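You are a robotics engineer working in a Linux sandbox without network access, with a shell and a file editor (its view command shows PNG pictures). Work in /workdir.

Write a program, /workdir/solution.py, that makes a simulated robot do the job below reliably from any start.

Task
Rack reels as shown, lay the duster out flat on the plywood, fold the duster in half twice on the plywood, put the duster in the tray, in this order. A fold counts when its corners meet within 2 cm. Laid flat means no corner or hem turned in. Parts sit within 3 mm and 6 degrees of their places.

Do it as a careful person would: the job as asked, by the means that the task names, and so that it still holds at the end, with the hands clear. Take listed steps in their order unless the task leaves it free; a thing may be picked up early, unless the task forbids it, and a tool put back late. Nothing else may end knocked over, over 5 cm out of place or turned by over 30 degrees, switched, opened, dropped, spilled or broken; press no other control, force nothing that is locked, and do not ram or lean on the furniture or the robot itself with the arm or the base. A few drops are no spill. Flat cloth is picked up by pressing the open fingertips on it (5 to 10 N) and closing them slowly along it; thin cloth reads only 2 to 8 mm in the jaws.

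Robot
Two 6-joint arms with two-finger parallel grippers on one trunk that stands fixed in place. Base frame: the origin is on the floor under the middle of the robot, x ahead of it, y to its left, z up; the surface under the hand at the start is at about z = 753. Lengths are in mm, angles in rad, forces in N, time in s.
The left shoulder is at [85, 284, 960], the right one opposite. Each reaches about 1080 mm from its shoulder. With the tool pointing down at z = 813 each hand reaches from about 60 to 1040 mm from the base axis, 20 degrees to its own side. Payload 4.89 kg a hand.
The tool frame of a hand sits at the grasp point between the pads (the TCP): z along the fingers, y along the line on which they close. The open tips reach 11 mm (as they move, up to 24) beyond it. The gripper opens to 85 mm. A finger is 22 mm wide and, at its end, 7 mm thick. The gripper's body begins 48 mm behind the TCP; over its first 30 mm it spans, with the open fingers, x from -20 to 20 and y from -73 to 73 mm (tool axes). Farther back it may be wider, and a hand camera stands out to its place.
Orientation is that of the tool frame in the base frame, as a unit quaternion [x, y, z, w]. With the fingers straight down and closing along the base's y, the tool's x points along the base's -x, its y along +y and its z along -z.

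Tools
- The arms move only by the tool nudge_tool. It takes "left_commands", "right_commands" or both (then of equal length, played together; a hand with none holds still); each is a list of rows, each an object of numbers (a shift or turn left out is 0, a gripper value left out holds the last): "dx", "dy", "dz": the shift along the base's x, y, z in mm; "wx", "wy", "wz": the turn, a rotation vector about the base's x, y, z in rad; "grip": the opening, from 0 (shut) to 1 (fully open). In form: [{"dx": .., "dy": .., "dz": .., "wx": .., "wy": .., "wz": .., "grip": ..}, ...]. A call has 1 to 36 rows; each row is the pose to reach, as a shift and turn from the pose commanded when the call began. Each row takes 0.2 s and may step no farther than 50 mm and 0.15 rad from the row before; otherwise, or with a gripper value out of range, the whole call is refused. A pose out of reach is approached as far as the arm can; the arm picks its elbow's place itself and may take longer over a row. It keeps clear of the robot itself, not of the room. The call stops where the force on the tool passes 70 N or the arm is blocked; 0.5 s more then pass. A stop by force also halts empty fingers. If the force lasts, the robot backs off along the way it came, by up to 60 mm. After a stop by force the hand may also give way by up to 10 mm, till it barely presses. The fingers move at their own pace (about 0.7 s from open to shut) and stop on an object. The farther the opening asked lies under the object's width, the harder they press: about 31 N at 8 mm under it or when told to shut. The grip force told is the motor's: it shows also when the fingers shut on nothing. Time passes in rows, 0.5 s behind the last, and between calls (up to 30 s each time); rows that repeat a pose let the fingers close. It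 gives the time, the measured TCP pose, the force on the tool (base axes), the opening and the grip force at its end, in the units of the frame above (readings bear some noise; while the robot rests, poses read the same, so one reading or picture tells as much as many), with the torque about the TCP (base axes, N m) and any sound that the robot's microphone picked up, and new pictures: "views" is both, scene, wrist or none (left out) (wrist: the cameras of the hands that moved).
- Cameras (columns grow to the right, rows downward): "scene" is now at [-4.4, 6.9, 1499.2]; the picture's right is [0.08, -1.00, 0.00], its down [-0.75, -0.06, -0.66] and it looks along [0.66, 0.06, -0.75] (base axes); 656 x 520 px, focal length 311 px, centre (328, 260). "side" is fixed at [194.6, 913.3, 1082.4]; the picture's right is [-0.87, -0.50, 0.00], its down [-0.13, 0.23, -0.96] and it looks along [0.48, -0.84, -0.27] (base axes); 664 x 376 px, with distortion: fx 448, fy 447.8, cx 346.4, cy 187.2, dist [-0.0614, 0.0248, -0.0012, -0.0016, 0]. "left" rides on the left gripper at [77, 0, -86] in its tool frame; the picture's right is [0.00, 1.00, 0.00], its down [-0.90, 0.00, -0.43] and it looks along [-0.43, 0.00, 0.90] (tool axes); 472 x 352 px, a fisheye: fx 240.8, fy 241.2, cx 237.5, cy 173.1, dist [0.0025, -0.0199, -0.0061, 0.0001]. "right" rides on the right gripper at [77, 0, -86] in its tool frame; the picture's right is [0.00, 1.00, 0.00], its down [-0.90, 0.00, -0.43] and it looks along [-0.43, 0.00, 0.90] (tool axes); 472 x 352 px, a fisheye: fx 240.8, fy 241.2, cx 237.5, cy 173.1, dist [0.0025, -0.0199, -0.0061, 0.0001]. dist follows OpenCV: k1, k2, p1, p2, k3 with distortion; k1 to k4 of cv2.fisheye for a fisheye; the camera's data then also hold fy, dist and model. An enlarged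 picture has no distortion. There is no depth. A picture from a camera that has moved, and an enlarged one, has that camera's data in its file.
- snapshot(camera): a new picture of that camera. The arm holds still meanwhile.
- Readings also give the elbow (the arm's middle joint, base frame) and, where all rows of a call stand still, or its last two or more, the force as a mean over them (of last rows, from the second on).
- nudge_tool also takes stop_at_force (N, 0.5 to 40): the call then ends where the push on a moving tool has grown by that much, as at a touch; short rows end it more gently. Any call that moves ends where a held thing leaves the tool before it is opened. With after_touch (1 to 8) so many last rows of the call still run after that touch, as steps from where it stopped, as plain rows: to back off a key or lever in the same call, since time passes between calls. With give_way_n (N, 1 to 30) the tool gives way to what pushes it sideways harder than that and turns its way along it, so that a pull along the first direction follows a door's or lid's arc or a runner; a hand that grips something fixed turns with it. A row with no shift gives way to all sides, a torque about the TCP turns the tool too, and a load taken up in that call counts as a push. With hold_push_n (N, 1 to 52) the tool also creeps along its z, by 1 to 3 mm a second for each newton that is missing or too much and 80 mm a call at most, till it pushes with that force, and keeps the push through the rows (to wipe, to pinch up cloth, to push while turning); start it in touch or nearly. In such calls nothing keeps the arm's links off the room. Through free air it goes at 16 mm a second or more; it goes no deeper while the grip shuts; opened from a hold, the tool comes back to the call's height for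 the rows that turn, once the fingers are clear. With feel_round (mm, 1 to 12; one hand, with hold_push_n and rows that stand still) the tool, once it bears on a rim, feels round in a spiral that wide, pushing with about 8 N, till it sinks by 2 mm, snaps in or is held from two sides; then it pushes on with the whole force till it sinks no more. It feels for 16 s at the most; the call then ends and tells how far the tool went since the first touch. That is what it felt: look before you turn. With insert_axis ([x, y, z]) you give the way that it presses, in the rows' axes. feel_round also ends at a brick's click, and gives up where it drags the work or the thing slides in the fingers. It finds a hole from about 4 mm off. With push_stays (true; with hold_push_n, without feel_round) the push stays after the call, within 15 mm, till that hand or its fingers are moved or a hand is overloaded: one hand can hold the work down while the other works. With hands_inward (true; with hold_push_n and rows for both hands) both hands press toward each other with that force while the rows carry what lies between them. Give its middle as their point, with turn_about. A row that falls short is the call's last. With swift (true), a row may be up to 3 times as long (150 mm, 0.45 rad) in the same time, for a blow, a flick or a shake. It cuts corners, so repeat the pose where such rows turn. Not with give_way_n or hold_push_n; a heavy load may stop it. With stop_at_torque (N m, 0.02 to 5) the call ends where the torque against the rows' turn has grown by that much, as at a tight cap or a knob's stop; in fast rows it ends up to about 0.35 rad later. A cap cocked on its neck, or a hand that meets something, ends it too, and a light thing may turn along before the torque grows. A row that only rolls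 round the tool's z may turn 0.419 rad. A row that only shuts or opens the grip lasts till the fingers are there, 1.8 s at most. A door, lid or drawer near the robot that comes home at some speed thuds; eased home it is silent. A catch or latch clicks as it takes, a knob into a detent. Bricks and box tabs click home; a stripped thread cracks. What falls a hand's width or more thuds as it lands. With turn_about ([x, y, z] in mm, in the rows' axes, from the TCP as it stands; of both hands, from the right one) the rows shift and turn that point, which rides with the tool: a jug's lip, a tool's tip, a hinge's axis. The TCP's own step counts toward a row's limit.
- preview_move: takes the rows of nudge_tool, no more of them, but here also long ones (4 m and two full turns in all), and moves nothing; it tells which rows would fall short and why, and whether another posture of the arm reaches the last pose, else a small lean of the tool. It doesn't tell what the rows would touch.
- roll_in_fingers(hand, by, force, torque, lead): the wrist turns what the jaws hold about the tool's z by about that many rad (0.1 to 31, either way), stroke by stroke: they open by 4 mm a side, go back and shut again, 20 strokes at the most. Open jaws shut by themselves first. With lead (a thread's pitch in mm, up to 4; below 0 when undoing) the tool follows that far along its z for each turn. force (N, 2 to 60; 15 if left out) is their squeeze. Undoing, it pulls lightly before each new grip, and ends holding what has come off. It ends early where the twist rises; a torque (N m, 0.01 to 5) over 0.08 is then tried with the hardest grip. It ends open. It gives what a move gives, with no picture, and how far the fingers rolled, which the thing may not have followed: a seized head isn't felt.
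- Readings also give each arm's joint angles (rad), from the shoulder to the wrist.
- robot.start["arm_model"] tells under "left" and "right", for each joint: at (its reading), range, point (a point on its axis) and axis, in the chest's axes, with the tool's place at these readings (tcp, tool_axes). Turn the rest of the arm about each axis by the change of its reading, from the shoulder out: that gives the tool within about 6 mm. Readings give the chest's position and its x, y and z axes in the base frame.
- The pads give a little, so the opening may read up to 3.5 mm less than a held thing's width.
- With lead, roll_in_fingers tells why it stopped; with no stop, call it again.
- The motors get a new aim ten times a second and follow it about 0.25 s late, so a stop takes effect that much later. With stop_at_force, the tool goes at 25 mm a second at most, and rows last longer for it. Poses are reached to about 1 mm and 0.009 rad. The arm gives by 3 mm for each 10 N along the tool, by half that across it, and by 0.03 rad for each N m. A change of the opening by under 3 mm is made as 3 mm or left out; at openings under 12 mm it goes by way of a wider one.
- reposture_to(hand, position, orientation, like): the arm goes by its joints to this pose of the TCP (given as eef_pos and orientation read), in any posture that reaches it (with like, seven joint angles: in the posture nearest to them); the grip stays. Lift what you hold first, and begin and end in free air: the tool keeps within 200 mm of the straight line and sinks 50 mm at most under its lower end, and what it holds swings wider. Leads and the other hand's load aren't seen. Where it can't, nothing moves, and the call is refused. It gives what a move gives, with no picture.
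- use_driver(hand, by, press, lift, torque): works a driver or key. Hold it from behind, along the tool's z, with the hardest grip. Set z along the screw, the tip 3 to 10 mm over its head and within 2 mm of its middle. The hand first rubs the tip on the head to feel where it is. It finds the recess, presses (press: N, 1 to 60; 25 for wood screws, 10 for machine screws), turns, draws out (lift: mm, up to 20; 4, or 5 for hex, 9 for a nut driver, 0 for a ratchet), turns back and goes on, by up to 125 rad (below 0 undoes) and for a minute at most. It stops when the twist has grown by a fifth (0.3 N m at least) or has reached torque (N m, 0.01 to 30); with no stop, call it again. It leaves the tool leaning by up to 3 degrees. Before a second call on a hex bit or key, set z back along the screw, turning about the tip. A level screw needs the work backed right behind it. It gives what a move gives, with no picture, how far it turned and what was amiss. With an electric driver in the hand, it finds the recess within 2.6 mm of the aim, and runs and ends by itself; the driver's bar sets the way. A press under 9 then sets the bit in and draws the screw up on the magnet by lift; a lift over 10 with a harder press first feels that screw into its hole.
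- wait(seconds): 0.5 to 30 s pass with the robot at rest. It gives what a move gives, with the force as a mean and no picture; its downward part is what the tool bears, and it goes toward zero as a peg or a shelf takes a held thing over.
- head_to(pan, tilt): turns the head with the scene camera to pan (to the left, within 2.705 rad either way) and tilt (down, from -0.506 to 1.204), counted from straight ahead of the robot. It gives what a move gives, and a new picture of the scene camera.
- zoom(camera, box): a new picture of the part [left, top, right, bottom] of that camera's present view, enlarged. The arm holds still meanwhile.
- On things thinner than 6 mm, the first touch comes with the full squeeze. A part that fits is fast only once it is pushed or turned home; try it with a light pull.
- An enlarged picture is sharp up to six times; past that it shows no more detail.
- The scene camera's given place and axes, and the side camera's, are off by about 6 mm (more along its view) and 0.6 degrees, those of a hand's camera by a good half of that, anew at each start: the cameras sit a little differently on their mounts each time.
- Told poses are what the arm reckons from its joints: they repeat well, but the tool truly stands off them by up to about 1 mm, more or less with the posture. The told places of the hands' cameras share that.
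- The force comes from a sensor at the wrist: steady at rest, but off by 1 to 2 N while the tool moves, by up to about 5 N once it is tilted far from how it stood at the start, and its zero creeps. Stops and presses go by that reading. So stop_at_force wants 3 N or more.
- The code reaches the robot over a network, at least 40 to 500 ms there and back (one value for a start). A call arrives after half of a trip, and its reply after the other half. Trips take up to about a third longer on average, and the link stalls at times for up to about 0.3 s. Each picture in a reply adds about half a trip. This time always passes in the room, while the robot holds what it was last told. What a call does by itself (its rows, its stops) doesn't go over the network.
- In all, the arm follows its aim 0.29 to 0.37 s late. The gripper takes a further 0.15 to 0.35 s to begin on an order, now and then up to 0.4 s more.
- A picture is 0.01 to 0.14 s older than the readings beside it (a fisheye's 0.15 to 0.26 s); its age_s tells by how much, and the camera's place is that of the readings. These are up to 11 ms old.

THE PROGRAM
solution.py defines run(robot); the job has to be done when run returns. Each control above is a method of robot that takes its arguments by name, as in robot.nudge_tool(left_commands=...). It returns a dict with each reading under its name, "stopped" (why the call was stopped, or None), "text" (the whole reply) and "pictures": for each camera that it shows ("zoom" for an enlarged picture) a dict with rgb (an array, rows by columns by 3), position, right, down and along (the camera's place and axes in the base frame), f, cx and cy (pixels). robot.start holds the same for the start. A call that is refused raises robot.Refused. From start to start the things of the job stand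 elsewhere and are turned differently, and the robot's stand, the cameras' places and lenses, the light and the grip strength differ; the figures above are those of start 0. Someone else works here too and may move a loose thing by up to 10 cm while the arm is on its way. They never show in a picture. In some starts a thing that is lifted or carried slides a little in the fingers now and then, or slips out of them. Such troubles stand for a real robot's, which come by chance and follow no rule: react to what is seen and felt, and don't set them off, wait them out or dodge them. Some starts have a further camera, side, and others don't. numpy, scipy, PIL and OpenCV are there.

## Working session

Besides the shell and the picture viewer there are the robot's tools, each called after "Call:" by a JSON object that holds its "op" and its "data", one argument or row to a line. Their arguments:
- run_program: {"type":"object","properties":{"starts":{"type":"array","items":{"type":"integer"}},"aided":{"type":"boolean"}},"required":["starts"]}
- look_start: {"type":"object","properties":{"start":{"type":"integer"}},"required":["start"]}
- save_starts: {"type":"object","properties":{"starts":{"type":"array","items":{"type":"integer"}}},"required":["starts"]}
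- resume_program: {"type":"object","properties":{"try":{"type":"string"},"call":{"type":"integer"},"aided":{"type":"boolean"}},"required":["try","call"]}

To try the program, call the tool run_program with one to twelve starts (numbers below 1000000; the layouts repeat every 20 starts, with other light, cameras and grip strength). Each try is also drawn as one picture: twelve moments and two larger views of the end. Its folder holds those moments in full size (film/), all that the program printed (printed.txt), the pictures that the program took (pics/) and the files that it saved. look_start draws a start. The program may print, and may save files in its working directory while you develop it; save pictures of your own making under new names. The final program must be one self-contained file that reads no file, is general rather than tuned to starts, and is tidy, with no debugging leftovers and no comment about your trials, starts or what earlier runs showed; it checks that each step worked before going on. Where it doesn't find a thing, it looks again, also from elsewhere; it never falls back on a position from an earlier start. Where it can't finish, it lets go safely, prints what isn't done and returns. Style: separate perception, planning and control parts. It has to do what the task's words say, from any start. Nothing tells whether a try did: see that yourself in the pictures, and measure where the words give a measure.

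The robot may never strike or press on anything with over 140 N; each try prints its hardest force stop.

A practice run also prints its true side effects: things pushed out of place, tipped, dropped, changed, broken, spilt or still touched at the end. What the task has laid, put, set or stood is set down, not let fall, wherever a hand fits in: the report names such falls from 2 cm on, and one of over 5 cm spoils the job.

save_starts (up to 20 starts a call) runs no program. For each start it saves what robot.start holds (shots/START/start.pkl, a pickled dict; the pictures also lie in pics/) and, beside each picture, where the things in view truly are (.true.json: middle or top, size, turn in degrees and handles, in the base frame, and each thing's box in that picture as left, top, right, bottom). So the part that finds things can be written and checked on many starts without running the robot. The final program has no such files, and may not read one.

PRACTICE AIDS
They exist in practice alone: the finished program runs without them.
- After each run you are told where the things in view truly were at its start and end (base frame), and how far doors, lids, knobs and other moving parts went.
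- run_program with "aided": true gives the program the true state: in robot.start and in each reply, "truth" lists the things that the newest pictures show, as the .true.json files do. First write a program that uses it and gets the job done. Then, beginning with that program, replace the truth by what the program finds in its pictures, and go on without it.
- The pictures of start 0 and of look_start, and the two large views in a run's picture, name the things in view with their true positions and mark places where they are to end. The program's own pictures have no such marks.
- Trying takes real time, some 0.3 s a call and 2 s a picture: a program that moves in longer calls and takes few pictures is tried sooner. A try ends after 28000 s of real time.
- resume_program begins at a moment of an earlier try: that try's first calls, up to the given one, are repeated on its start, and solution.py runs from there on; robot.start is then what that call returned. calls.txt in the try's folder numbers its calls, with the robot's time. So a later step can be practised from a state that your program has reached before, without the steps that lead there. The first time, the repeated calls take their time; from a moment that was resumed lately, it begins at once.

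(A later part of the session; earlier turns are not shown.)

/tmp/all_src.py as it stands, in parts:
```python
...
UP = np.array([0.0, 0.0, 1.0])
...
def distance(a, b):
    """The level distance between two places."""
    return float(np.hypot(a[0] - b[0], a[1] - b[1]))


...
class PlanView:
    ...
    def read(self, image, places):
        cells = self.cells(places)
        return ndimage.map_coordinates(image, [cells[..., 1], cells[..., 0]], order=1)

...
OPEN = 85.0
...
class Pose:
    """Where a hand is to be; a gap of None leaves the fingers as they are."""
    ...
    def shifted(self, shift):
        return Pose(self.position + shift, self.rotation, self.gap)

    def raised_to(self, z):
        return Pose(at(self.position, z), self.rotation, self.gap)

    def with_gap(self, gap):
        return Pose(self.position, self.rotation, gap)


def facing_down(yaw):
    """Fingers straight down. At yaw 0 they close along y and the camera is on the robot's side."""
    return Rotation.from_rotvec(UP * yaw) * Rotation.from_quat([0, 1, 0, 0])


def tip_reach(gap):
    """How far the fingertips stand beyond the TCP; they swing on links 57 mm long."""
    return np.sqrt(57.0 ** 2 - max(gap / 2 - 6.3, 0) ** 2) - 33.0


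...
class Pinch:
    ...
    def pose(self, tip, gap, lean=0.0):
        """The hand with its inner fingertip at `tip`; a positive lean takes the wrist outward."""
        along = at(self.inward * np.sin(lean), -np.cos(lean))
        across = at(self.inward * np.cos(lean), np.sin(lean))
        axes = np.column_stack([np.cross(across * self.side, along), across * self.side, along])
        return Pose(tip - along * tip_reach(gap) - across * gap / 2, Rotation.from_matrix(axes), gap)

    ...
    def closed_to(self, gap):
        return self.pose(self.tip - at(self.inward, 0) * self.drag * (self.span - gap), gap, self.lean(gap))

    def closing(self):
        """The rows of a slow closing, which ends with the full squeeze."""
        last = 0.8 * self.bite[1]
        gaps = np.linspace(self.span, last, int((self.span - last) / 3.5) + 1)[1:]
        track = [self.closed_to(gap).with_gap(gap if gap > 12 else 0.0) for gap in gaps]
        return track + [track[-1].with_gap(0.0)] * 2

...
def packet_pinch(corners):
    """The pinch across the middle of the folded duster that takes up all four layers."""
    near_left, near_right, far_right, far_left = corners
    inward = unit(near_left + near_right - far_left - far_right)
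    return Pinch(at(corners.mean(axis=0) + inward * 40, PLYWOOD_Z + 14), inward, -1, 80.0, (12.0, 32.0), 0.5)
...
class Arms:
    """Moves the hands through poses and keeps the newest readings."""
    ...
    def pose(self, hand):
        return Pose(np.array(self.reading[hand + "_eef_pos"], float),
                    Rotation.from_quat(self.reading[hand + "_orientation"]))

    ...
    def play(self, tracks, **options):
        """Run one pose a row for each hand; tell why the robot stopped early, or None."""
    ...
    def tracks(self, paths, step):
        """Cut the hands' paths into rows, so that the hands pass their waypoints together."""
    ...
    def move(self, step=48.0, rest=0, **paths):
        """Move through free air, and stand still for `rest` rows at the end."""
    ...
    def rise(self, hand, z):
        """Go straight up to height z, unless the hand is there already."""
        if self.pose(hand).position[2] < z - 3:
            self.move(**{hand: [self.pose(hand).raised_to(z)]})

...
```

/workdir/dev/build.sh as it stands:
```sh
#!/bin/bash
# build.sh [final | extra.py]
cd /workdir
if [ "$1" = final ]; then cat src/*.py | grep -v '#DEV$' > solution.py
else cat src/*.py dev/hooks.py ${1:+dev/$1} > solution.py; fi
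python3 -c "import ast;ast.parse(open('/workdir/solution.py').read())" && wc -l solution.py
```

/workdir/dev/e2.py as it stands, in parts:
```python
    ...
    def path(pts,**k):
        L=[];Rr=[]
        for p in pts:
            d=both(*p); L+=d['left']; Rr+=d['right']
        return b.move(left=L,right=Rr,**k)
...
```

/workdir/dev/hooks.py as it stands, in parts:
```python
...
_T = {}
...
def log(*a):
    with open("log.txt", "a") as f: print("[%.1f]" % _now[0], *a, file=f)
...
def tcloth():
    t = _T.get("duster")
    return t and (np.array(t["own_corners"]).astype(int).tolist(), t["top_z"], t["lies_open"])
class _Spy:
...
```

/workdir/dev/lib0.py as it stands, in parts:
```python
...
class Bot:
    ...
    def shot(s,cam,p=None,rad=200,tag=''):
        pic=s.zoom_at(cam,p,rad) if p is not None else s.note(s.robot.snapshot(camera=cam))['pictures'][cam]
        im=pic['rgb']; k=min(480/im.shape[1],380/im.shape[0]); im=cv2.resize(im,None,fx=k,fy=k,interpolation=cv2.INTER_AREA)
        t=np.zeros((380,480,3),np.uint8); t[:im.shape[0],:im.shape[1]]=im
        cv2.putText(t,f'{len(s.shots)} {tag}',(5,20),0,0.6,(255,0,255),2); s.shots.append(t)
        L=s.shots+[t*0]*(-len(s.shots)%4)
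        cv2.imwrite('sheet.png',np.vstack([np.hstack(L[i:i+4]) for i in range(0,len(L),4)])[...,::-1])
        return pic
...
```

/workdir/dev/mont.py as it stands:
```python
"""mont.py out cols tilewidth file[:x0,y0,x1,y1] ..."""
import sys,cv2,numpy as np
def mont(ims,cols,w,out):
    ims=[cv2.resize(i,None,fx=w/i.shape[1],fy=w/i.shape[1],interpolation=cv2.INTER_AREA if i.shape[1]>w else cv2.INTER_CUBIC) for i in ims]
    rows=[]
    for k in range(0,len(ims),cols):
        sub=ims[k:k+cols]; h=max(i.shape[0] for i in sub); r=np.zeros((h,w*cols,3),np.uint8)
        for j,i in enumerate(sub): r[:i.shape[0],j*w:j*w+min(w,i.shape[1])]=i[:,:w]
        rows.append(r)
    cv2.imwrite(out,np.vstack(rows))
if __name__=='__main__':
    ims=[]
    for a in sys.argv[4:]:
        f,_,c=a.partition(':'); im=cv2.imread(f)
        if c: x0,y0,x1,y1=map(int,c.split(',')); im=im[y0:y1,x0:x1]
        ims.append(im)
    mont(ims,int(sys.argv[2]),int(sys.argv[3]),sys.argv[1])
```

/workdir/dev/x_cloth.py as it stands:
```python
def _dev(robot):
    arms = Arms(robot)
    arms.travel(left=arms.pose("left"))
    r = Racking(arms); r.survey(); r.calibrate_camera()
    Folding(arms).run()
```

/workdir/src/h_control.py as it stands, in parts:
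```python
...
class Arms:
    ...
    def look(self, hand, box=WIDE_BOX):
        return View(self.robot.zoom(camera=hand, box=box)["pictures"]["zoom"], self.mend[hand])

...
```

```bash
cd /workdir; for s in 0 6 7 11 13 16; do echo == $s; sed -n '3,$p' runs/017_start$s/log.txt | grep -v '^ \|Traceback' | cut -c1-230; done
```

```text
== 0
[32.7] things [724.4  94. ] [664.4  50. ] [ 580.5 -288.5]
[36.2] look 0 area 0.375 sides [121.7 196.4 200.9 150.5] diag [246.5 218.7] [[645, 155], [631, 35], [820, -18], [793, 181]]
[36.2] TRUE 0 ([[668, 107, 756], [689, 0, 756], [818, -20, 758], [689, 206, 757]], 807.0, 0.36)
[38.3] corners [(array([819.3, -18.8]), np.float64(0.3)), (array([690.6, 205.8]), np.float64(0.35)), (array([648.9, 161.3]), np.float64(1.3)), (array([742.7, -31.5]), np.float64(2.07))]
[45.4] pressed {'left': array([ 0.4, -0.3,  0.6]), 'right': array([ 0.4, -0.8, -0.2])}
[51.0] closed {'left': 4.8, 'right': 4.4}
[56.9] hanging 4.8 4.1 [-0.9, -4.5, -0.5] [0.8, 4.3, 0.4]
[68.6] look 1 area 1.033 sides [313.6 310.4 309.2 309.5] diag [442.7 436. ] [[513, 206], [505, -108], [816, -118], [822, 191]]
[68.6] TRUE 1 ([[509, 206, 756], [502, -109, 758], [813, -120, 757], [819, 191, 761]], 761.0, 1.0)
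[77.2] pressed {'left': array([-0. ,  1.5,  0.6]), 'right': array([-0.2,  0.7, -0.2])}
[79.9] closed {'left': 6.3, 'right': 5.5}
[90.4] look 2 area 0.509 sides [308.6 151.1 318.  151.4] diag [349.9 345.8] [[507, 204], [498, -105], [649, -116], [658, 202]]
[90.4] TRUE 2 ([[503, 207, 756], [494, -109, 758], [500, -113, 766], [505, 196, 765]], 770.0, 0.52)
[96.2] pressed {'left': array([ 0.6, -2.1,  1.8])}
[98.6] closed {'left': 6.7}
[107.2] look 3 area 0.250 sides [152.9 147.4 145.5 150.6] diag [213.3 208.3] [[503, 45], [504, -108], [651, -108], [653, 38]]
[107.2] TRUE 3 ([[497, -102, 774], [495, -106, 757], [500, -110, 762], [499, -111, 769]], 785.0, 0.26)
[110.8] tray [ 574.2 -303.8] 0.0 [-3.8 -1.8]
[117.6] pressed {'right': array([ 1. , -0.3, -2.1])}
[121.9] closed {'right': 19.6}
<run_path>.Trouble: a move was cut short: stopped in row 3 (right hand): the held thing left the tool; the commanded pose is now the measured one

== 6
[35.0] things [ 732.3 -127.8] [ 638.3 -105.8] [ 555. -437.]
[40.0] look 0 area 0.365 sides [193.8 184.  140.1 166.2] diag [257.6 220.7] [[763, 0], [651, -157], [807, -254], [869, -128]]
[40.0] TRUE 0 ([[703, -99, 756], [703, -211, 756], [808, -257, 758], [763, -2, 762]], 814.0, 0.36)
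[42.9] corners [(array([ 807.6, -255.9]), np.float64(1.0)), (array([762.4,   1.9]), np.float64(1.12)), (array([688.3, -54.8]), np.float64(2.02)), (array([ 650.2, -164. ]), np.float64(2.46))]
[52.4] pressed {'left': array([ 0.3, -0.8,  0.2]), 'right': array([0.3, 0.6, 7.1])}
[58.5] closed {'left': 4.4, 'right': 4.0}
[65.5] hanging 4.4 4.0 [0.2, -0.1, -0.4] [0.5, 0.9, -0.6]
[77.1] look 1 area 0.927 sides [315.6 235.8 309.7 310.5] diag [395.1 431. ] [[477, 8], [531, -303], [764, -264], [785, 45]]
[77.1] TRUE 1 ([[477, 6, 756], [531, -307, 759], [751, -255, 757], [785, 42, 760]], 780.0, 0.89)
[85.6] pressed {'left': array([ 0.3, -1. ,  0.2]), 'right': array([ 0.5, -0.9,  4.3])}
[88.6] closed {'left': 4.0, 'right': 5.6}
[101.0] look 2 area 0.423 sides [307.2 114.8 309.4 139.7] diag [335.9 330.6] [[476, 5], [525, -299], [639, -289], [615, 19]]
[101.0] TRUE 2 ([[476, 6, 756], [525, -306, 758], [615, -280, 771], [506, 10, 781]], 783.0, 0.42)
[110.3] pressed {'right': array([ 0. , -1.7,  2.3])}
[113.0] closed {'right': 6.8}
[125.7] look 3 area 0.220 sides [150.7 134.3 137.3 133.3] diag [198.  194.9] [[497, -152], [524, -300], [655, -271], [629, -136]]
[125.7] TRUE 3 ([[514, -289, 786], [525, -308, 758], [616, -283, 769], [554, -299, 775]], 794.0, 0.23)
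[130.8] tray [ 581.8 -449.2] 0.0 [3.8 2.8]
[138.7] pressed {'right': array([ 0.3, -0.5,  3.8])}
[143.7] closed {'right': 21.2}
[158.1] look 4 area 0.197 sides [140.2 112.3 133.7 131.9] diag [187.2 179. ] [[525, -379], [544, -518], [656, -513], [657, -379]]
[158.1] TRUE 4 ([[527, -511, 767], [577, -528, 758], [620, -521, 781], [568, -528, 779]], 806.0, 0.2)
== 7
[32.6] things [715.7  -2.8] [659.7 -60.8] [ 559.8 -402.2]
[36.5] look 0 area 0.362 sides [216.8 145.9 161.9 150.2] diag [218.3 257.3] [[612, 25], [768, -125], [829, 7], [721, 128]]
[36.5] TRUE 0 ([[673, 35, 756], [668, -77, 759], [769, -127, 757], [720, 129, 757]], 812.0, 0.36)
[38.6] corners [(array([720.1, 129. ]), np.float64(0.3)), (array([ 769.5, -126.1]), np.float64(0.36)), (array([661.8,  81.8]), np.float64(1.54)), (array([616.4, -27.4]), np.float64(3.02))]
[45.5] pressed {'left': array([ 0.3, -0.6, -1.1]), 'right': array([ 0.7, -0.1,  4.1])}
[57.0] closed {'left': 6.0, 'right': 5.2}
[62.6] hanging 6.0 4.7 [0.6, 0.0, 0.3] [0.7, 0.9, -0.5]
[72.9] look 1 area 0.858 sides [223.4 299.1 308.3 308.6] diag [421.4 380.2] [[501, 68], [518, -155], [810, -218], [809, 90]]
[72.9] TRUE 1 ([[499, 67, 759], [557, -85, 761], [811, -221, 757], [807, 90, 761]], 786.0, 0.84)
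[81.6] pressed {'left': array([ 0.5,  1.1, -0.5]), 'right': array([ 0.9,  1.4, -0.2])}
[84.2] closed {'left': 4.4, 'right': 6.0}
[94.7] look 2 area 0.420 sides [223.3 150.2 273.1 151.7] diag [304.9 273.1] [[493, 66], [508, -157], [654, -193], [644, 80]]
[94.7] TRUE 2 ([[491, 68, 759], [550, -85, 761], [508, -155, 783], [492, 48, 771]], 811.0, 0.42)
[103.5] pressed {'right': array([ 0.4, -0.8,  1.5])}
[105.9] closed {'right': 8.1}
[117.2] look 3 area 0.211 sides [107.5 143.1 128.8 151.3] diag [197.8 178.4] [[498, -59], [509, -166], [650, -186], [650, -57]]
[117.2] TRUE 3 ([[508, -168, 783], [549, -85, 761], [504, -154, 772], [502, -159, 779]], 804.0, 0.22)
[121.2] tray [ 559.7 -402.2] 0.027020446984106217 [-3.3  1.8]
[128.0] pressed {'right': array([ 0.4, -0.2,  1. ])}
[132.1] closed {'right': 23.1}
[146.1] look 4 area 0.208 sides [108.8 148.9 101.4 151.2] diag [190.1 175.9] [[470, -347], [485, -454], [634, -444], [622, -343]]
[146.1] TRUE 4 ([[487, -456, 787], [526, -373, 762], [482, -437, 773], [481, -446, 782]], 803.0, 0.21)
== 11
[32.5] things [720.8 -47.8] [692.8 -59.8] [ 607.5 -395. ]
[36.7] look 0 area 0.389 sides [229.2 140.8 163.7 170.7] diag [225.7 266.7] [[642, 16], [752, -185], [846, -80], [801, 77]]
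[36.7] TRUE 0 ([[702, 0, 756], [670, -106, 758], [752, -187, 759], [799, 80, 757]], 805.0, 0.39)
[38.8] corners [(array([800.5,  78.9]), np.float64(0.38)), (array([ 752.2, -186. ]), np.float64(0.5)), (array([709.9,  50.3]), np.float64(1.84)), (array([640.3,  18.3]), np.float64(2.61))]
[47.6] pressed {'left': array([ 0.5, -0.5,  0.9]), 'right': array([-0. ,  0.9,  0.2])}
[52.5] closed {'left': 4.3, 'right': 4.3}
[58.1] hanging 5.0 5.0 [0.2, -9.3, -0.3] [0.3, 9.3, 0.3]
[70.3] look 1 area 1.024 sides [312.1 309.6 307.3 305. ] diag [438.9 433.6] [[541, 82], [541, -230], [851, -229], [846, 79]]
[70.3] TRUE 1 ([[539, 83, 761], [540, -231, 758], [851, -230, 756], [845, 80, 760]], 764.0, 0.98)
[79.3] pressed {'left': array([-0.3,  0.1,  0.6]), 'right': array([0.1, 0.9, 0.2])}
[82.1] closed {'left': 6.3, 'right': 4.0}
[92.7] look 2 area 0.506 sides [314.5 147.3 316.9 148.5] diag [349.1 348.1] [[533, 80], [539, -235], [686, -234], [682, 83]]
[92.7] TRUE 2 ([[531, 83, 761], [532, -231, 758], [537, -235, 766], [532, 76, 765]], 770.0, 0.52)
[101.9] pressed {'right': array([-0.3, -0.8,  1.2])}
[104.4] closed {'right': 7.3}
[115.1] look 3 area 0.253 sides [156.5 147.7 143.5 150.3] diag [213.5 209. ] [[534, -81], [543, -237], [690, -227], [685, -84]]
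[115.1] TRUE 3 ([[536, -226, 772], [532, -230, 757], [536, -234, 762], [540, -239, 769]], 786.0, 0.26)
[119.5] tray [ 632.  -401.2] 0.0 [4.  0.8]
[126.6] pressed {'right': array([ 0.6, -0.2, -0.7])}
[134.2] closed {'right': 19.5}
[147.6] look 4 area 0.247 sides [152.5 143.4 138.1 151.6] diag [210.1 203.7] [[558, -333], [572, -484], [715, -472], [710, -334]]
[147.6] TRUE 4 ([[566, -474, 769], [615, -474, 758], [575, -485, 757], [569, -488, 766]], 800.0, 0.24)
== 13
[35.1] things [801.1  48.2] [707.1  72.2] [ 627.  -276.5]
[39.5] look 0 area 0.376 sides [225.9 146.2 158.6 160.1] diag [225.2 259.5] [[681, 98], [832, -70], [903, 58], [813, 189]]
[39.5] TRUE 0 ([[737, 102, 756], [729, -10, 756], [833, -74, 757], [814, 189, 757]], 805.0, 0.37)
[42.0] corners [(array([833.3, -72.3]), np.float64(0.28)), (array([812.4, 190.1]), np.float64(0.34)), (array([677.4, 103.8]), np.float64(2.82)), (array([683.4,  35.5]), np.float64(3.22))]
[50.0] pressed {'left': array([ 0.2, -0.6, -0. ]), 'right': array([ 0.7, -0.8,  1. ])}
[55.1] closed {'left': 4.4, 'right': 3.9}
[61.0] hanging 4.4 3.9 [-0.4, -4.9, 0.2] [0.8, 5.0, -1.3]
[73.5] look 1 area 1.033 sides [313.5 308.8 308.7 308.6] diag [438.9 437.6] [[554, 229], [547, -84], [855, -89], [862, 219]]
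[73.5] TRUE 1 ([[554, 229, 763], [544, -87, 759], [854, -94, 757], [862, 217, 761]], 763.0, 1.0)
[81.7] pressed {'left': array([0.1, 0.1, 0.2]), 'right': array([ 0.4, -1.1,  0.9])}
[84.6] closed {'left': 3.9, 'right': 3.9}
[95.6] look 2 area 0.509 sides [308.6 151.9 319.1 150.7] diag [349.8 347. ] [[545, 227], [538, -81], [690, -91], [695, 228]]
[95.6] TRUE 2 ([[545, 229, 761], [536, -85, 758], [541, -90, 764], [545, 220, 765]], 770.0, 0.52)
[102.3] pressed {'left': array([ 0.3, -1.9,  1.8])}
[104.9] closed {'left': 6.9}
[114.3] look 3 area 0.251 sides [154.2 149.5 142.5 151.4] diag [213.5 208.9] [[540, 69], [543, -85], [692, -81], [691, 62]]
[114.3] TRUE 3 ([[540, -78, 774], [536, -83, 757], [542, -88, 761], [541, -89, 769]], 785.0, 0.26)
[118.5] tray [ 625.2 -263.2] 0.0 [ 1.2 -0.2]
[126.4] pressed {'right': array([ 1. ,  0.1, -1.4])}
[131.7] closed {'right': 16.8}
[146.6] look 4 area 0.243 sides [156.8 138.6 136.1 151.4] diag [205.1 206.3] [[551, -184], [550, -341], [689, -337], [702, -201]]
[146.6] TRUE 4 ([[547, -332, 773], [550, -331, 757], [556, -342, 762], [550, -344, 769]], 796.0, 0.24)
== 16
[33.5] things [625.6 -82.7] [ 603.6 -124.7] [ 520.5 -462.5]
[37.8] look 0 area 0.348 sides [179.6 183.9 145.7 157.5] diag [254.5 212.3] [[673, 51], [530, -58], [644, -202], [739, -91]]
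[37.8] TRUE 0 ([[602, -22, 756], [556, -119, 756], [641, -203, 757], [672, 53, 757]], 809.0, 0.35)
[40.0] corners [(array([ 643.5, -203.3]), np.float64(0.27)), (array([672.4,  52.5]), np.float64(0.43)), (array([608.5,  25.8]), np.float64(2.56)), (array([542.5,  -4.3]), np.float64(2.9))]
[47.1] pressed {'left': array([-0.2,  0.1, -0.1]), 'right': array([ 0.4, -0.1,  5.5])}
[54.5] closed {'left': 4.9, 'right': 0.0}
<run_path>.Trouble: the fingers did not take up the cloth as planned
```

View /workdir/runs/017_start0/film.png

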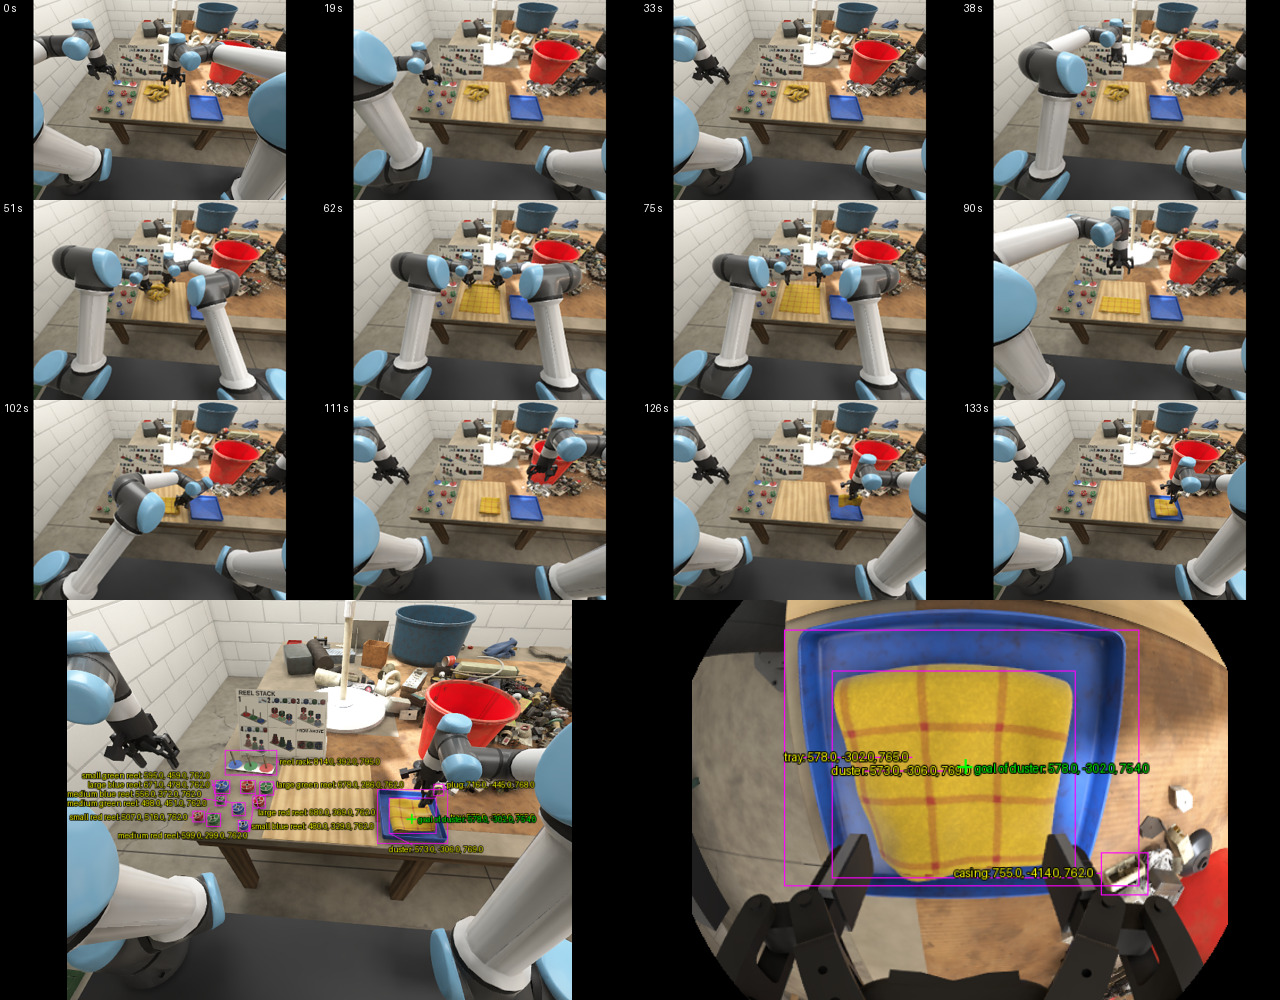

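```bash
cd /workdir && tail -12 runs/017_start0/moves.txt | cut -c1-300; echo; tail -8 runs/017_start11/moves.txt | cut -c1-300; python3 - <<'E'
import glob,sys,cv2
sys.path.insert(0,'dev'); from mont import mont
ims=[]
for s in (6,7,11,13):
    z=sorted(glob.glob(f'runs/017_start{s}/pics/*zoom.png')); z=z[-7:]; del z[5]
    ims+=[cv2.imread(f) for f in z[1:]]
mont(ims,5,380,'dev/o.png')
E
```

```text
41 [103.7] {'left_commands': 1} | l [567.8 -86.1 796.4] F[0.2 0.1 0.9] gap 27.8 gf 0.1 
42 [104.7] {'left_commands': 2} | l [ 566.9 -128.5  831. ] F[-0.1 -0.6  0.9] gap 27.8 gf 0.1 
43 [107.2] {'left_commands': 9, 'right_commands': 9} | l [ 548.2  -34.  1094.4] F[-0.3  0.4 -0.2] gap 85.1 gf 0.1 | r [ 450.5 -480.  1080.1] F[ 0.7  0.  -0.2] gap 85.1 gf 0.1 
45 [110.8] {'left_commands': 14, 'right_commands': 14} | l [ 450.   480.5 1079.3] F[-0.8  0.4  0.3] gap 85.1 gf 0.0 | r [ 556.9 -288.4 1063.9] F[ 0.5 -0.4 -0.1] gap 85.1 gf 0.0 
47 [114.2] {'left_commands': 13, 'right_commands': 13} | l [ 449.7  479.4 1080.5] F[-0.1  0.2 -0.2] gap 85.1 gf 0.0 | r [577.6 -33.1 894.7] F[0.6 0.  0. ] gap 80.3 gf 0.1 
48 [115.6] {'right_commands': 4} | r [578.4 -34.2 794.3] F[ 0.8 -0.1  0.5] gap 80.3 gf 0.2 
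49 [117.6] {'right_commands': 7, 'hold_push_n': 10.0} | r [578.8 -33.6 777.9] F[ 0.4 -1.   7. ] gap 81.0 gf 2.3 
50 [121.9] {'right_commands': 17, 'hold_push_n': 10.0} | r [577.8 -33.1 789.3] F[ 1.1 -0.9 10.4] gap 19.6 gf 29.6 
51 [125.7] {'right_commands': 16} | r [ 573.1 -304.7  897.2] F[ 0.7  0.2 -0.5] gap 18.9 gf 26.5 
52 [127.8] {'right_commands': 7} | r [ 575.7 -302.8  797. ] F[-1.  -0.8 11.9] gap 18.9 gf 25.9 
53 [131.8] {'right_commands': 12} | r [ 573.6 -304.4  780.1] F[ 0.1 -0.1  8.4] gap 81.0 gf 3.1 
54 [132.9] {'left_commands': 17, 'right_commands': 17} | l [ 449.9  479.5 1080.4] F[-0.5  0.   0.5] gap 85.1 gf 0.0 | r [ 573.1 -303.8  884.6] F[ 0.3 -0.7 -0.2] gap 77.3 gf 0.0 

47 [122.9] {'left_commands': 13, 'right_commands': 13} | l [ 450.2  479.9 1080.1] F[-0.1  0.7  0.4] gap 85.1 gf 0.2 | r [ 613.  -157.   894.9] F[ 0.  -0.4  0.9] gap 80.5 gf 0.0 
48 [124.4] {'right_commands': 4} | r [ 613.1 -156.9  794.2] F[0.1 0.  1.1] gap 80.5 gf 0.2 
49 [126.6] {'right_commands': 7, 'hold_push_n': 10.0} | r [ 613.5 -157.1  779.3] F[-0.7 -0.3  5.6] gap 80.9 gf 0.9 
50 [134.2] {'right_commands': 17, 'hold_push_n': 10.0} | r [ 612.9 -156.5  789. ] F[-0.3 -0.1 10.5] gap 19.5 gf 37.2 
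51 [138.1] {'right_commands': 15} | r [ 631.2 -401.8  897.1] F[0.1 0.5 0. ] gap 18.8 gf 34.8 
52 [140.4] {'right_commands': 8} | r [ 633.4 -400.7  796. ] F[1.  1.5 9. ] gap 18.8 gf 33.7 
53 [143.5] {'right_commands': 12} | r [ 631.5 -401.7  780.3] F[0.4 0.2 7.8] gap 80.5 gf 2.2 
54 [147.6] {'left_commands': 17, 'right_commands': 17} | l [ 450.2  479.8 1080.1] F[-0.4  0.7  0. ] gap 85.1 gf 0.1 | r [ 601.2 -400.8 1091. ] F[0.3 0.2 0.5] gap 85.1 gf 0.1 
```

View /workdir/dev/o.png

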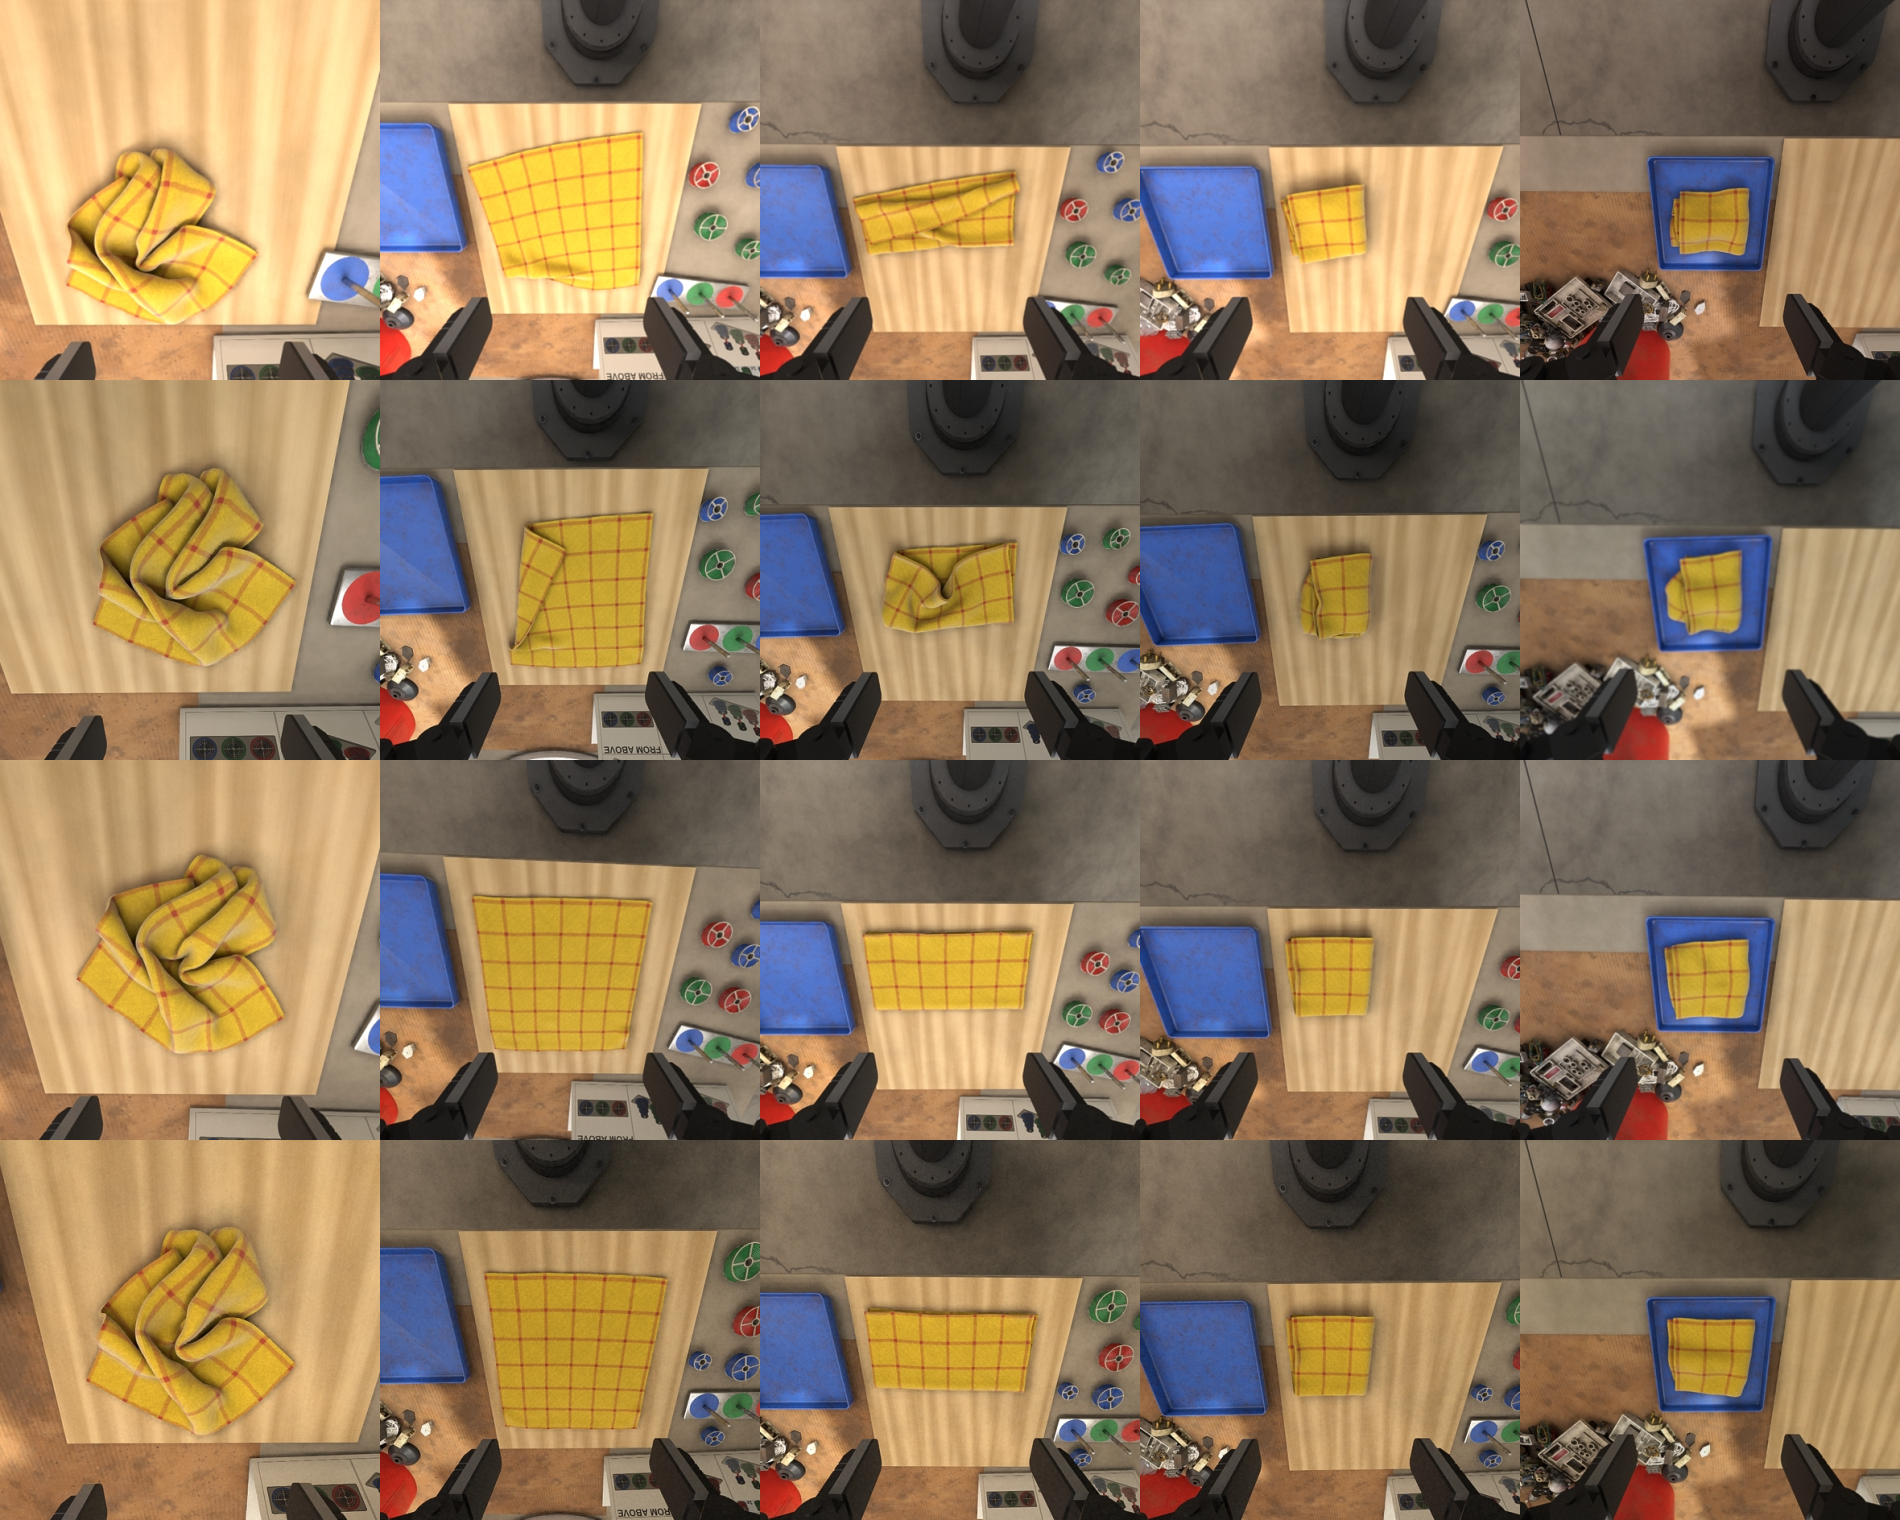

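```bash
cd /workdir
cat > dev/x_obs.py <<'E'
_shots = []
def shot(arms, cam, tag, box=None, flip=False):
    r = arms.robot.zoom(camera=cam, box=box or [80, 0, 395, 235]); im = r["pictures"]["zoom"]["rgb"]
    if flip: im = im[::-1, ::-1]
    k = min(380 / im.shape[1], 300 / im.shape[0]); im = cv2.resize(np.ascontiguousarray(im), None, fx=k, fy=k, interpolation=cv2.INTER_AREA)
    t = np.zeros((300, 380, 3), np.uint8); t[:im.shape[0], :im.shape[1]] = im
    cv2.putText(t, f"{len(_shots)} {tag}", (5, 20), 0, 0.6, (255, 0, 255), 2); _shots.append(t)
    L = _shots + [t * 0] * (-len(_shots) % 5)
    cv2.imwrite("sheet.png", np.vstack([np.hstack(L[i:i + 5]) for i in range(0, len(L), 5)])[..., ::-1])
    if "duster" in _T:
        C = np.array(_T["duster"]["own_corners"]); D = C - C[1]
        log(tag, C[1], D[[0, 3, 2]].astype(int).tolist(), "max %.0f" % max(distance(a, b) for a in C for b in C), "top", _T["duster"]["top_z"], "gap", arms.gap("right"))
def observer(arms, x, y=190):
    arms.move(left=[Pose(np.array([x, y, 870.0]), Rotation.from_rotvec([-0.9, 0, 0]) * facing_down(-np.pi / 2), OPEN)])
def take(arms, hand, pinch, push):
    opened = pinch.closed_to(pinch.span)
    arms.rise(hand, 860)
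    arms.move(step=40, **{hand: [opened.raised_to(880), opened.shifted(UP * 14)]})
    arms.play({hand: [arms.pose(hand)] * 7}, hold_push_n=push)
    off = UP * (arms.pose(hand).position - opened.position)
    arms.play({hand: [p.shifted(off) for p in pinch.closing()]}, hold_push_n=push)
    log("closed", off, arms.gap(hand))
    return off
E
cat > dev/x_carry.py <<'E'
exec(open("/workdir/dev/x_obs.py").read()) if False else None
def _dev(robot):
    arms = Arms(robot); S = lambda tag: shot(arms, "left", tag, flip=True)
    C = np.array([[503, 45], [504, -108], [651, -108], [653, 38]], float)
    observer(arms, 570); S("start")
    pinch = packet_pinch(C)
    take(arms, "right", pinch, 10); S("held"); held = arms.pose("right")
    arms.move(step=25, right=[held.shifted(UP * 110)]); S("up")
    for h in (55, 35, 18, 3):
        arms.move(step=15, right=[held.shifted(UP * h)]); S(f"down {h}")
    gap = arms.gap("right")
    arms.play({"right": [held.shifted(UP * (3 + tip_reach(w) - tip_reach(gap))).with_gap(w) for w in np.arange(gap + 5, 81, 5)]}); S("open")
    arms.play(arms.tracks({"right": [held.shifted(UP * 80)]}, 30)); S("end")
E
sed -i 's|else cat src/\*.py dev/hooks.py|else cat src/*.py dev/hooks.py dev/x_obs.py|' dev/build.sh; sed -i 1d dev/x_carry.py; dev/build.sh x_carry.py; sed -n 44,48p runs/017_start0/calls.txt | cut -c1-150
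```

```text
1207 solution.py
44 107.2 s zoom
45 110.8 s nudge_tool
46 110.9 s zoom
47 114.2 s nudge_tool
48 115.6 s nudge_tool
```

Call:
{"op": "resume_program", "data": {
  "try": "017_start0",
  "call": 46,
  "aided": true
}}

```text
start 0: the program ran to its end; ended at 136 s after 20 calls; force stops 0; side effects: none; picture: runs/018_start0/film.png
truly, at the start (base frame, mm): reel rack middle [814.0, 392.0, 795.0], turned 85.0 degrees; large red reel middle [680.0, 369.0, 762.0], turned -77.0 degrees; large green reel middle [678.0, 286.0, 762.0], turned -169.0 degrees; large blue reel middle [671.0, 478.0, 762.0], turned -104.0 degrees; medium red reel middle [599.0, 299.0, 762.0], turned -101.0 degrees; medium green reel middle [498.0, 451.0, 762.0], turned -20.0 degrees; medium blue reel middle [556.0, 372.0, 762.0], turned 31.0 degrees; small red reel middle [507.0, 516.0, 762.0], turned 79.0 degrees; small green reel middle [595.0, 459.0, 762.0], turned 118.0 degrees; small blue reel middle [480.0, 329.0, 762.0], turned -114.0 degrees; duster middle [712.0, 77.0, 771.0], its own corners [[668.0, 107.0, 756.0], [689.0, 0.0, 756.0], [818.0, -20.0, 758.0], [689.0, 206.0, 757.0]], 36% lying open; plywood top [655.0, 40.0, 753.0], turned -90.0 degrees; tray top [578.0, -302.0, 754.0], turned -90.0 degrees; tray middle [578.0, -302.0, 765.0], turned -90.0 degrees
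truly, at the end (base frame, mm): reel rack middle [814.0, 392.0, 795.0], turned 85.0 degrees; large red reel middle [680.0, 369.0, 762.0], turned -77.0 degrees; large green reel middle [678.0, 286.0, 762.0], turned -169.0 degrees; large blue reel middle [671.0, 478.0, 762.0], turned -104.0 degrees; medium red reel middle [599.0, 299.0, 762.0], turned -101.0 degrees; medium green reel middle [498.0, 451.0, 762.0], turned -20.0 degrees; medium blue reel middle [556.0, 372.0, 762.0], turned 31.0 degrees; small red reel middle [507.0, 516.0, 762.0], turned 79.0 degrees; small green reel middle [595.0, 459.0, 762.0], turned 118.0 degrees; small blue reel middle [480.0, 329.0, 762.0], turned -114.0 degrees; duster middle [574.0, -36.0, 776.0], its own corners [[504.0, -98.0, 756.0], [559.0, -103.0, 756.0], [548.0, -109.0, 756.0], [541.0, -108.0, 756.0]], 21% lying open; plywood top [655.0, 40.0, 753.0], turned -90.0 degrees; tray top [578.0, -302.0, 754.0], turned -90.0 degrees; tray middle [578.0, -302.0, 765.0], turned -90.0 degrees; shard middle [808.0, -326.0, 757.0], turned 147.0 degrees; shard middle [783.0, -366.0, 754.0], turned 168.0 degrees
```

```bash
cd /workdir && cat runs/018_start0/log.txt
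```

```text
[114.1] start [ 495. -106.  757.] [[2, 4, 17], [4, -5, 12], [5, -4, 5]] max 9 top 785.0 gap 85.1
[124.0] closed [ 0.   0.  -2.7] 21.8
[124.0] held [514. -97. 757.] [[1, 8, 21], [3, -5, 12], [4, -5, 5]] max 13 top 804.0 gap 21.8
[125.7] up [ 559. -102.  807.] [[-22, 1, 34], [-21, -8, 26], [-9, -8, 20]] max 22 top 905.0 gap 20.7
[127.3] down 55 [ 557. -100.  758.] [[-20, 0, 33], [-19, -9, 26], [-8, -9, 20]] max 21 top 855.0 gap 20.7
[128.4] down 35 [ 559. -103.  756.] [[-22, 4, 16], [-21, -6, 9], [-9, -6, 3]] max 22 top 835.0 gap 20.7
[129.6] down 18 [ 559. -103.  756.] [[-34, 7, 8], [-25, -4, 0], [-11, -5, 0]] max 35 top 819.0 gap 20.7
[130.8] down 3 [ 559. -102.  756.] [[-39, 10, 7], [-26, -5, 0], [-11, -6, 0]] max 40 top 815.0 gap 20.7
[134.2] open [ 559. -103.  756.] [[-56, 4, 4], [-18, -5, 0], [-11, -6, 0]] max 56 top 804.0 gap 80.7
[135.7] end [ 559. -103.  756.] [[-55, 5, 0], [-18, -5, 0], [-11, -6, 0]] max 55 top 806.0 gap 80.7
```

View /workdir/runs/018_start0/sheet.png

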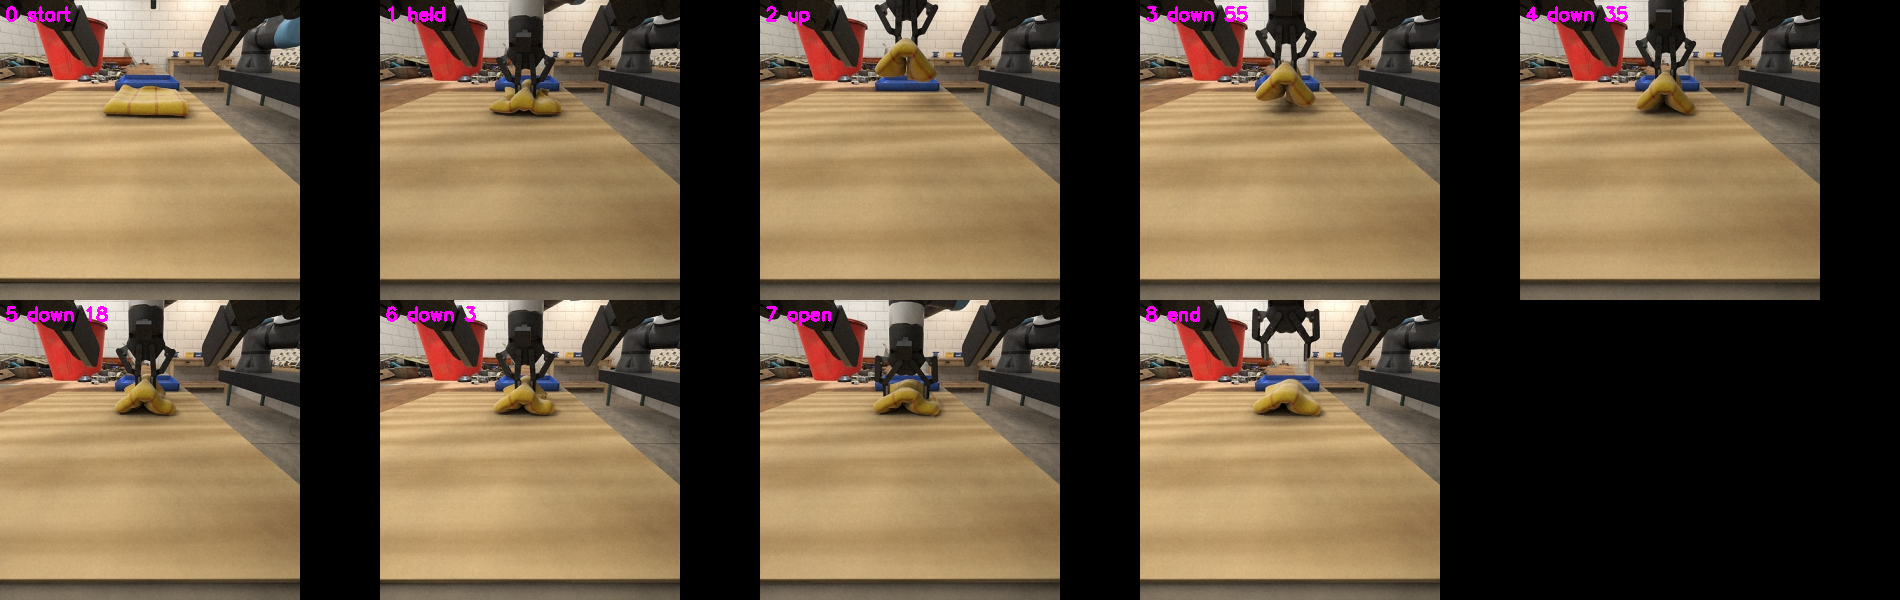

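```bash
cd /workdir && cat dev/e6.py; for r in 009 010 011 012 013; do echo == $r; tail -1 runs/${r}_start0/solution.py | cut -c1-250; grep -v "^\[" runs/${r}_start0/printed.txt | cut -c1-200; done; python3 dev/mont.py dev/o.png 1 1600 runs/009_start0/sheet.png runs/010_start0/sheet.png
```

```text
def carry(robot,e,n,side,back=0,lift=190,lean_end=0.5,lean_air=0.2,**kw):
    b=Bot(robot); tray=np.array([578,-302,754.]); mid=np.array([583,-27,754.])
    e=P(e,754); n=unit(P(n,0)); a=kw['a']
    b.move(right=[(b.pose('right')[0]+Z*20,down(0),None)])
    l=grasp2(b,'right',e,n,side,**kw)
    b.shot('side',e,110); b.shot('scene',e,110); corners(b,'held')
    I0=tip(b,'right',n); I1=I0+tray-mid; g=b.gap('right')
    W=lambda I,l: edge_pose(I,n,l,g,side)+(None,)
    b.move(right=[W(I0+n*10+Z*50,l),W(I0+n*60+Z*130,lean_air),W(I0+n*80+Z*lift,lean_air)],step=25); b.shot('scene',P(mid,850),170); b.shot('side',P(mid,850),170); corners(b,'hang')
    b.move(right=[W(I1+n*90+Z*lift,lean_air),W(I1+n*90+Z*125,lean_air)],step=25); b.shot('scene',P(tray,820),190); corners(b,'touch')
    b.move(right=[W(I1+n*60+Z*85,(lean_air+lean_end)/2),W(I1+n*15+Z*35,lean_end),W(I1+Z*4,lean_end)],step=15); b.shot('scene',P(tray,780),150); corners(b,'down')
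    b.move(right=[(None,None,40)]); p=b.pose('right')[0]
    b.move(right=[(p-n*15+Z*25,None,None),(p-n*30+Z*80,None,None),(p+[150,-50,180],None,None)],step=25)
    b.shot('scene',P(tray,770),150); C=corners(b,'END'); print((C-C[1]).astype(int).tolist())
== 009
def run(robot): fold2(robot,a=27,c=6,h=6,drag=0.5,push=10,leanf=lambda g:0.1)
off [-0.1 -0.9 -1.6] [-0.7, 0.0, 9.7]
closed 10.0 30.1 [0.5, -2.5, 9.9]
held [[507, 218, 756], [506, -100, 758], [508, -99, 767], [515, 217, 768]] 773.0 0.5
over [[515, -75, 803], [506, -100, 757], [507, -99, 763], [515, -89, 797]] 807.0 0.25
FOLD2 [[509, -101, 774], [506, -100, 756], [506, -99, 762], [515, -114, 769]] 786.0 0.27
== 010
def run(robot): carry(robot,[583,52],[0,-1],-1,a=42,c=8,h=14,gend=14,leanf=lambda g:min(0.6,np.arcsin(min(1,15/g))))
off [ 0.1 -1.6  1.6] [-1.8, 2.2, 8.2]
closed 15.5 6.1 [-0.9, 1.5, 3.7]
held [[507, -98, 774], [507, -107, 757], [508, -106, 762], [515, -115, 771]] 786.0 0.25
hang [[511, -94, 846], [528, -26, 801], [518, -62, 821], [520, -79, 823]] 977.0 0.1
touch [[508, -386, 783], [512, -309, 757], [518, -353, 757], [518, -370, 759]] 914.0 0.11
down [[501, -372, 762], [512, -306, 757], [523, -354, 757], [510, -386, 757]] 794.0 0.25
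END [[499, -367, 762], [512, -300, 757], [520, -351, 757], [508, -381, 757]] 798.0 0.26
== 011
def run(robot): carry(robot,[570,-108],[0,1],1,a=40,c=12,h=14,gend=14,leanf=lambda g:min(0.6,np.arcsin(min(1,15/g))))
off [-0.5  2.1  2.1] [-0.9, -2.5, 7.4]
closed 15.9 7.7 [1.1, -1.1, 2.6]
held [[511, -92, 787], [516, -104, 756], [515, -104, 762], [526, -110, 770]] 793.0 0.24
hang [[508, 22, 985], [522, -31, 950], [514, -21, 969], [522, -19, 981]] 986.0 0.1
touch [[503, -244, 921], [518, -297, 888], [510, -286, 906], [518, -284, 918]] 921.0 0.11
down [[507, -366, 791], [524, -388, 765], [508, -375, 771], [519, -382, 781]] 799.0 0.23
END [[503, -376, 773], [517, -401, 757], [504, -383, 761], [512, -393, 770]] 789.0 0.26
== 012
def run(robot): pcarry(robot,[580,-45],np.pi/2)
held [[530, -89, 780], [532, -103, 757], [532, -102, 763], [536, -110, 770]] 805.0 0.18
hang [[547, -102, 851], [563, -112, 831], [556, -111, 835], [546, -114, 851]] 910.0 0.13
down [[534, -375, 774], [543, -388, 758], [541, -388, 763], [542, -391, 773]] 814.0 0.17
END [[504, -375, 775], [511, -389, 758], [509, -389, 764], [512, -393, 771]] 797.0 0.24
== 013
def run(robot): two(robot)
off [-0.4  1.5  3.8] [-0.9, -3.0, 7.7]
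closed 16.3 8.2 [1.2, -1.3, 3.9]
off [ 0.5 -1.5  3.3] [-3.2, 3.9, 7.8]
closed 14.8 4.7 [-2.2, 2.7, 1.9]
held [[510, -93, 780], [521, -100, 757], [515, -102, 762], [520, -107, 778]] 788.0 0.23
hang [[508, -88, 844], [511, -91, 815], [514, -99, 833], [515, -101, 849]] 856.0 0.22
down [[504, -367, 780], [507, -371, 757], [511, -377, 764], [514, -382, 777]] 789.0 0.23
open [[500, -364, 774], [504, -366, 757], [505, -373, 762], [507, -380, 771]] 788.0 0.25
END [[500, -362, 774], [504, -364, 757], [505, -371, 762], [507, -378, 770]] 789.0 0.26
```

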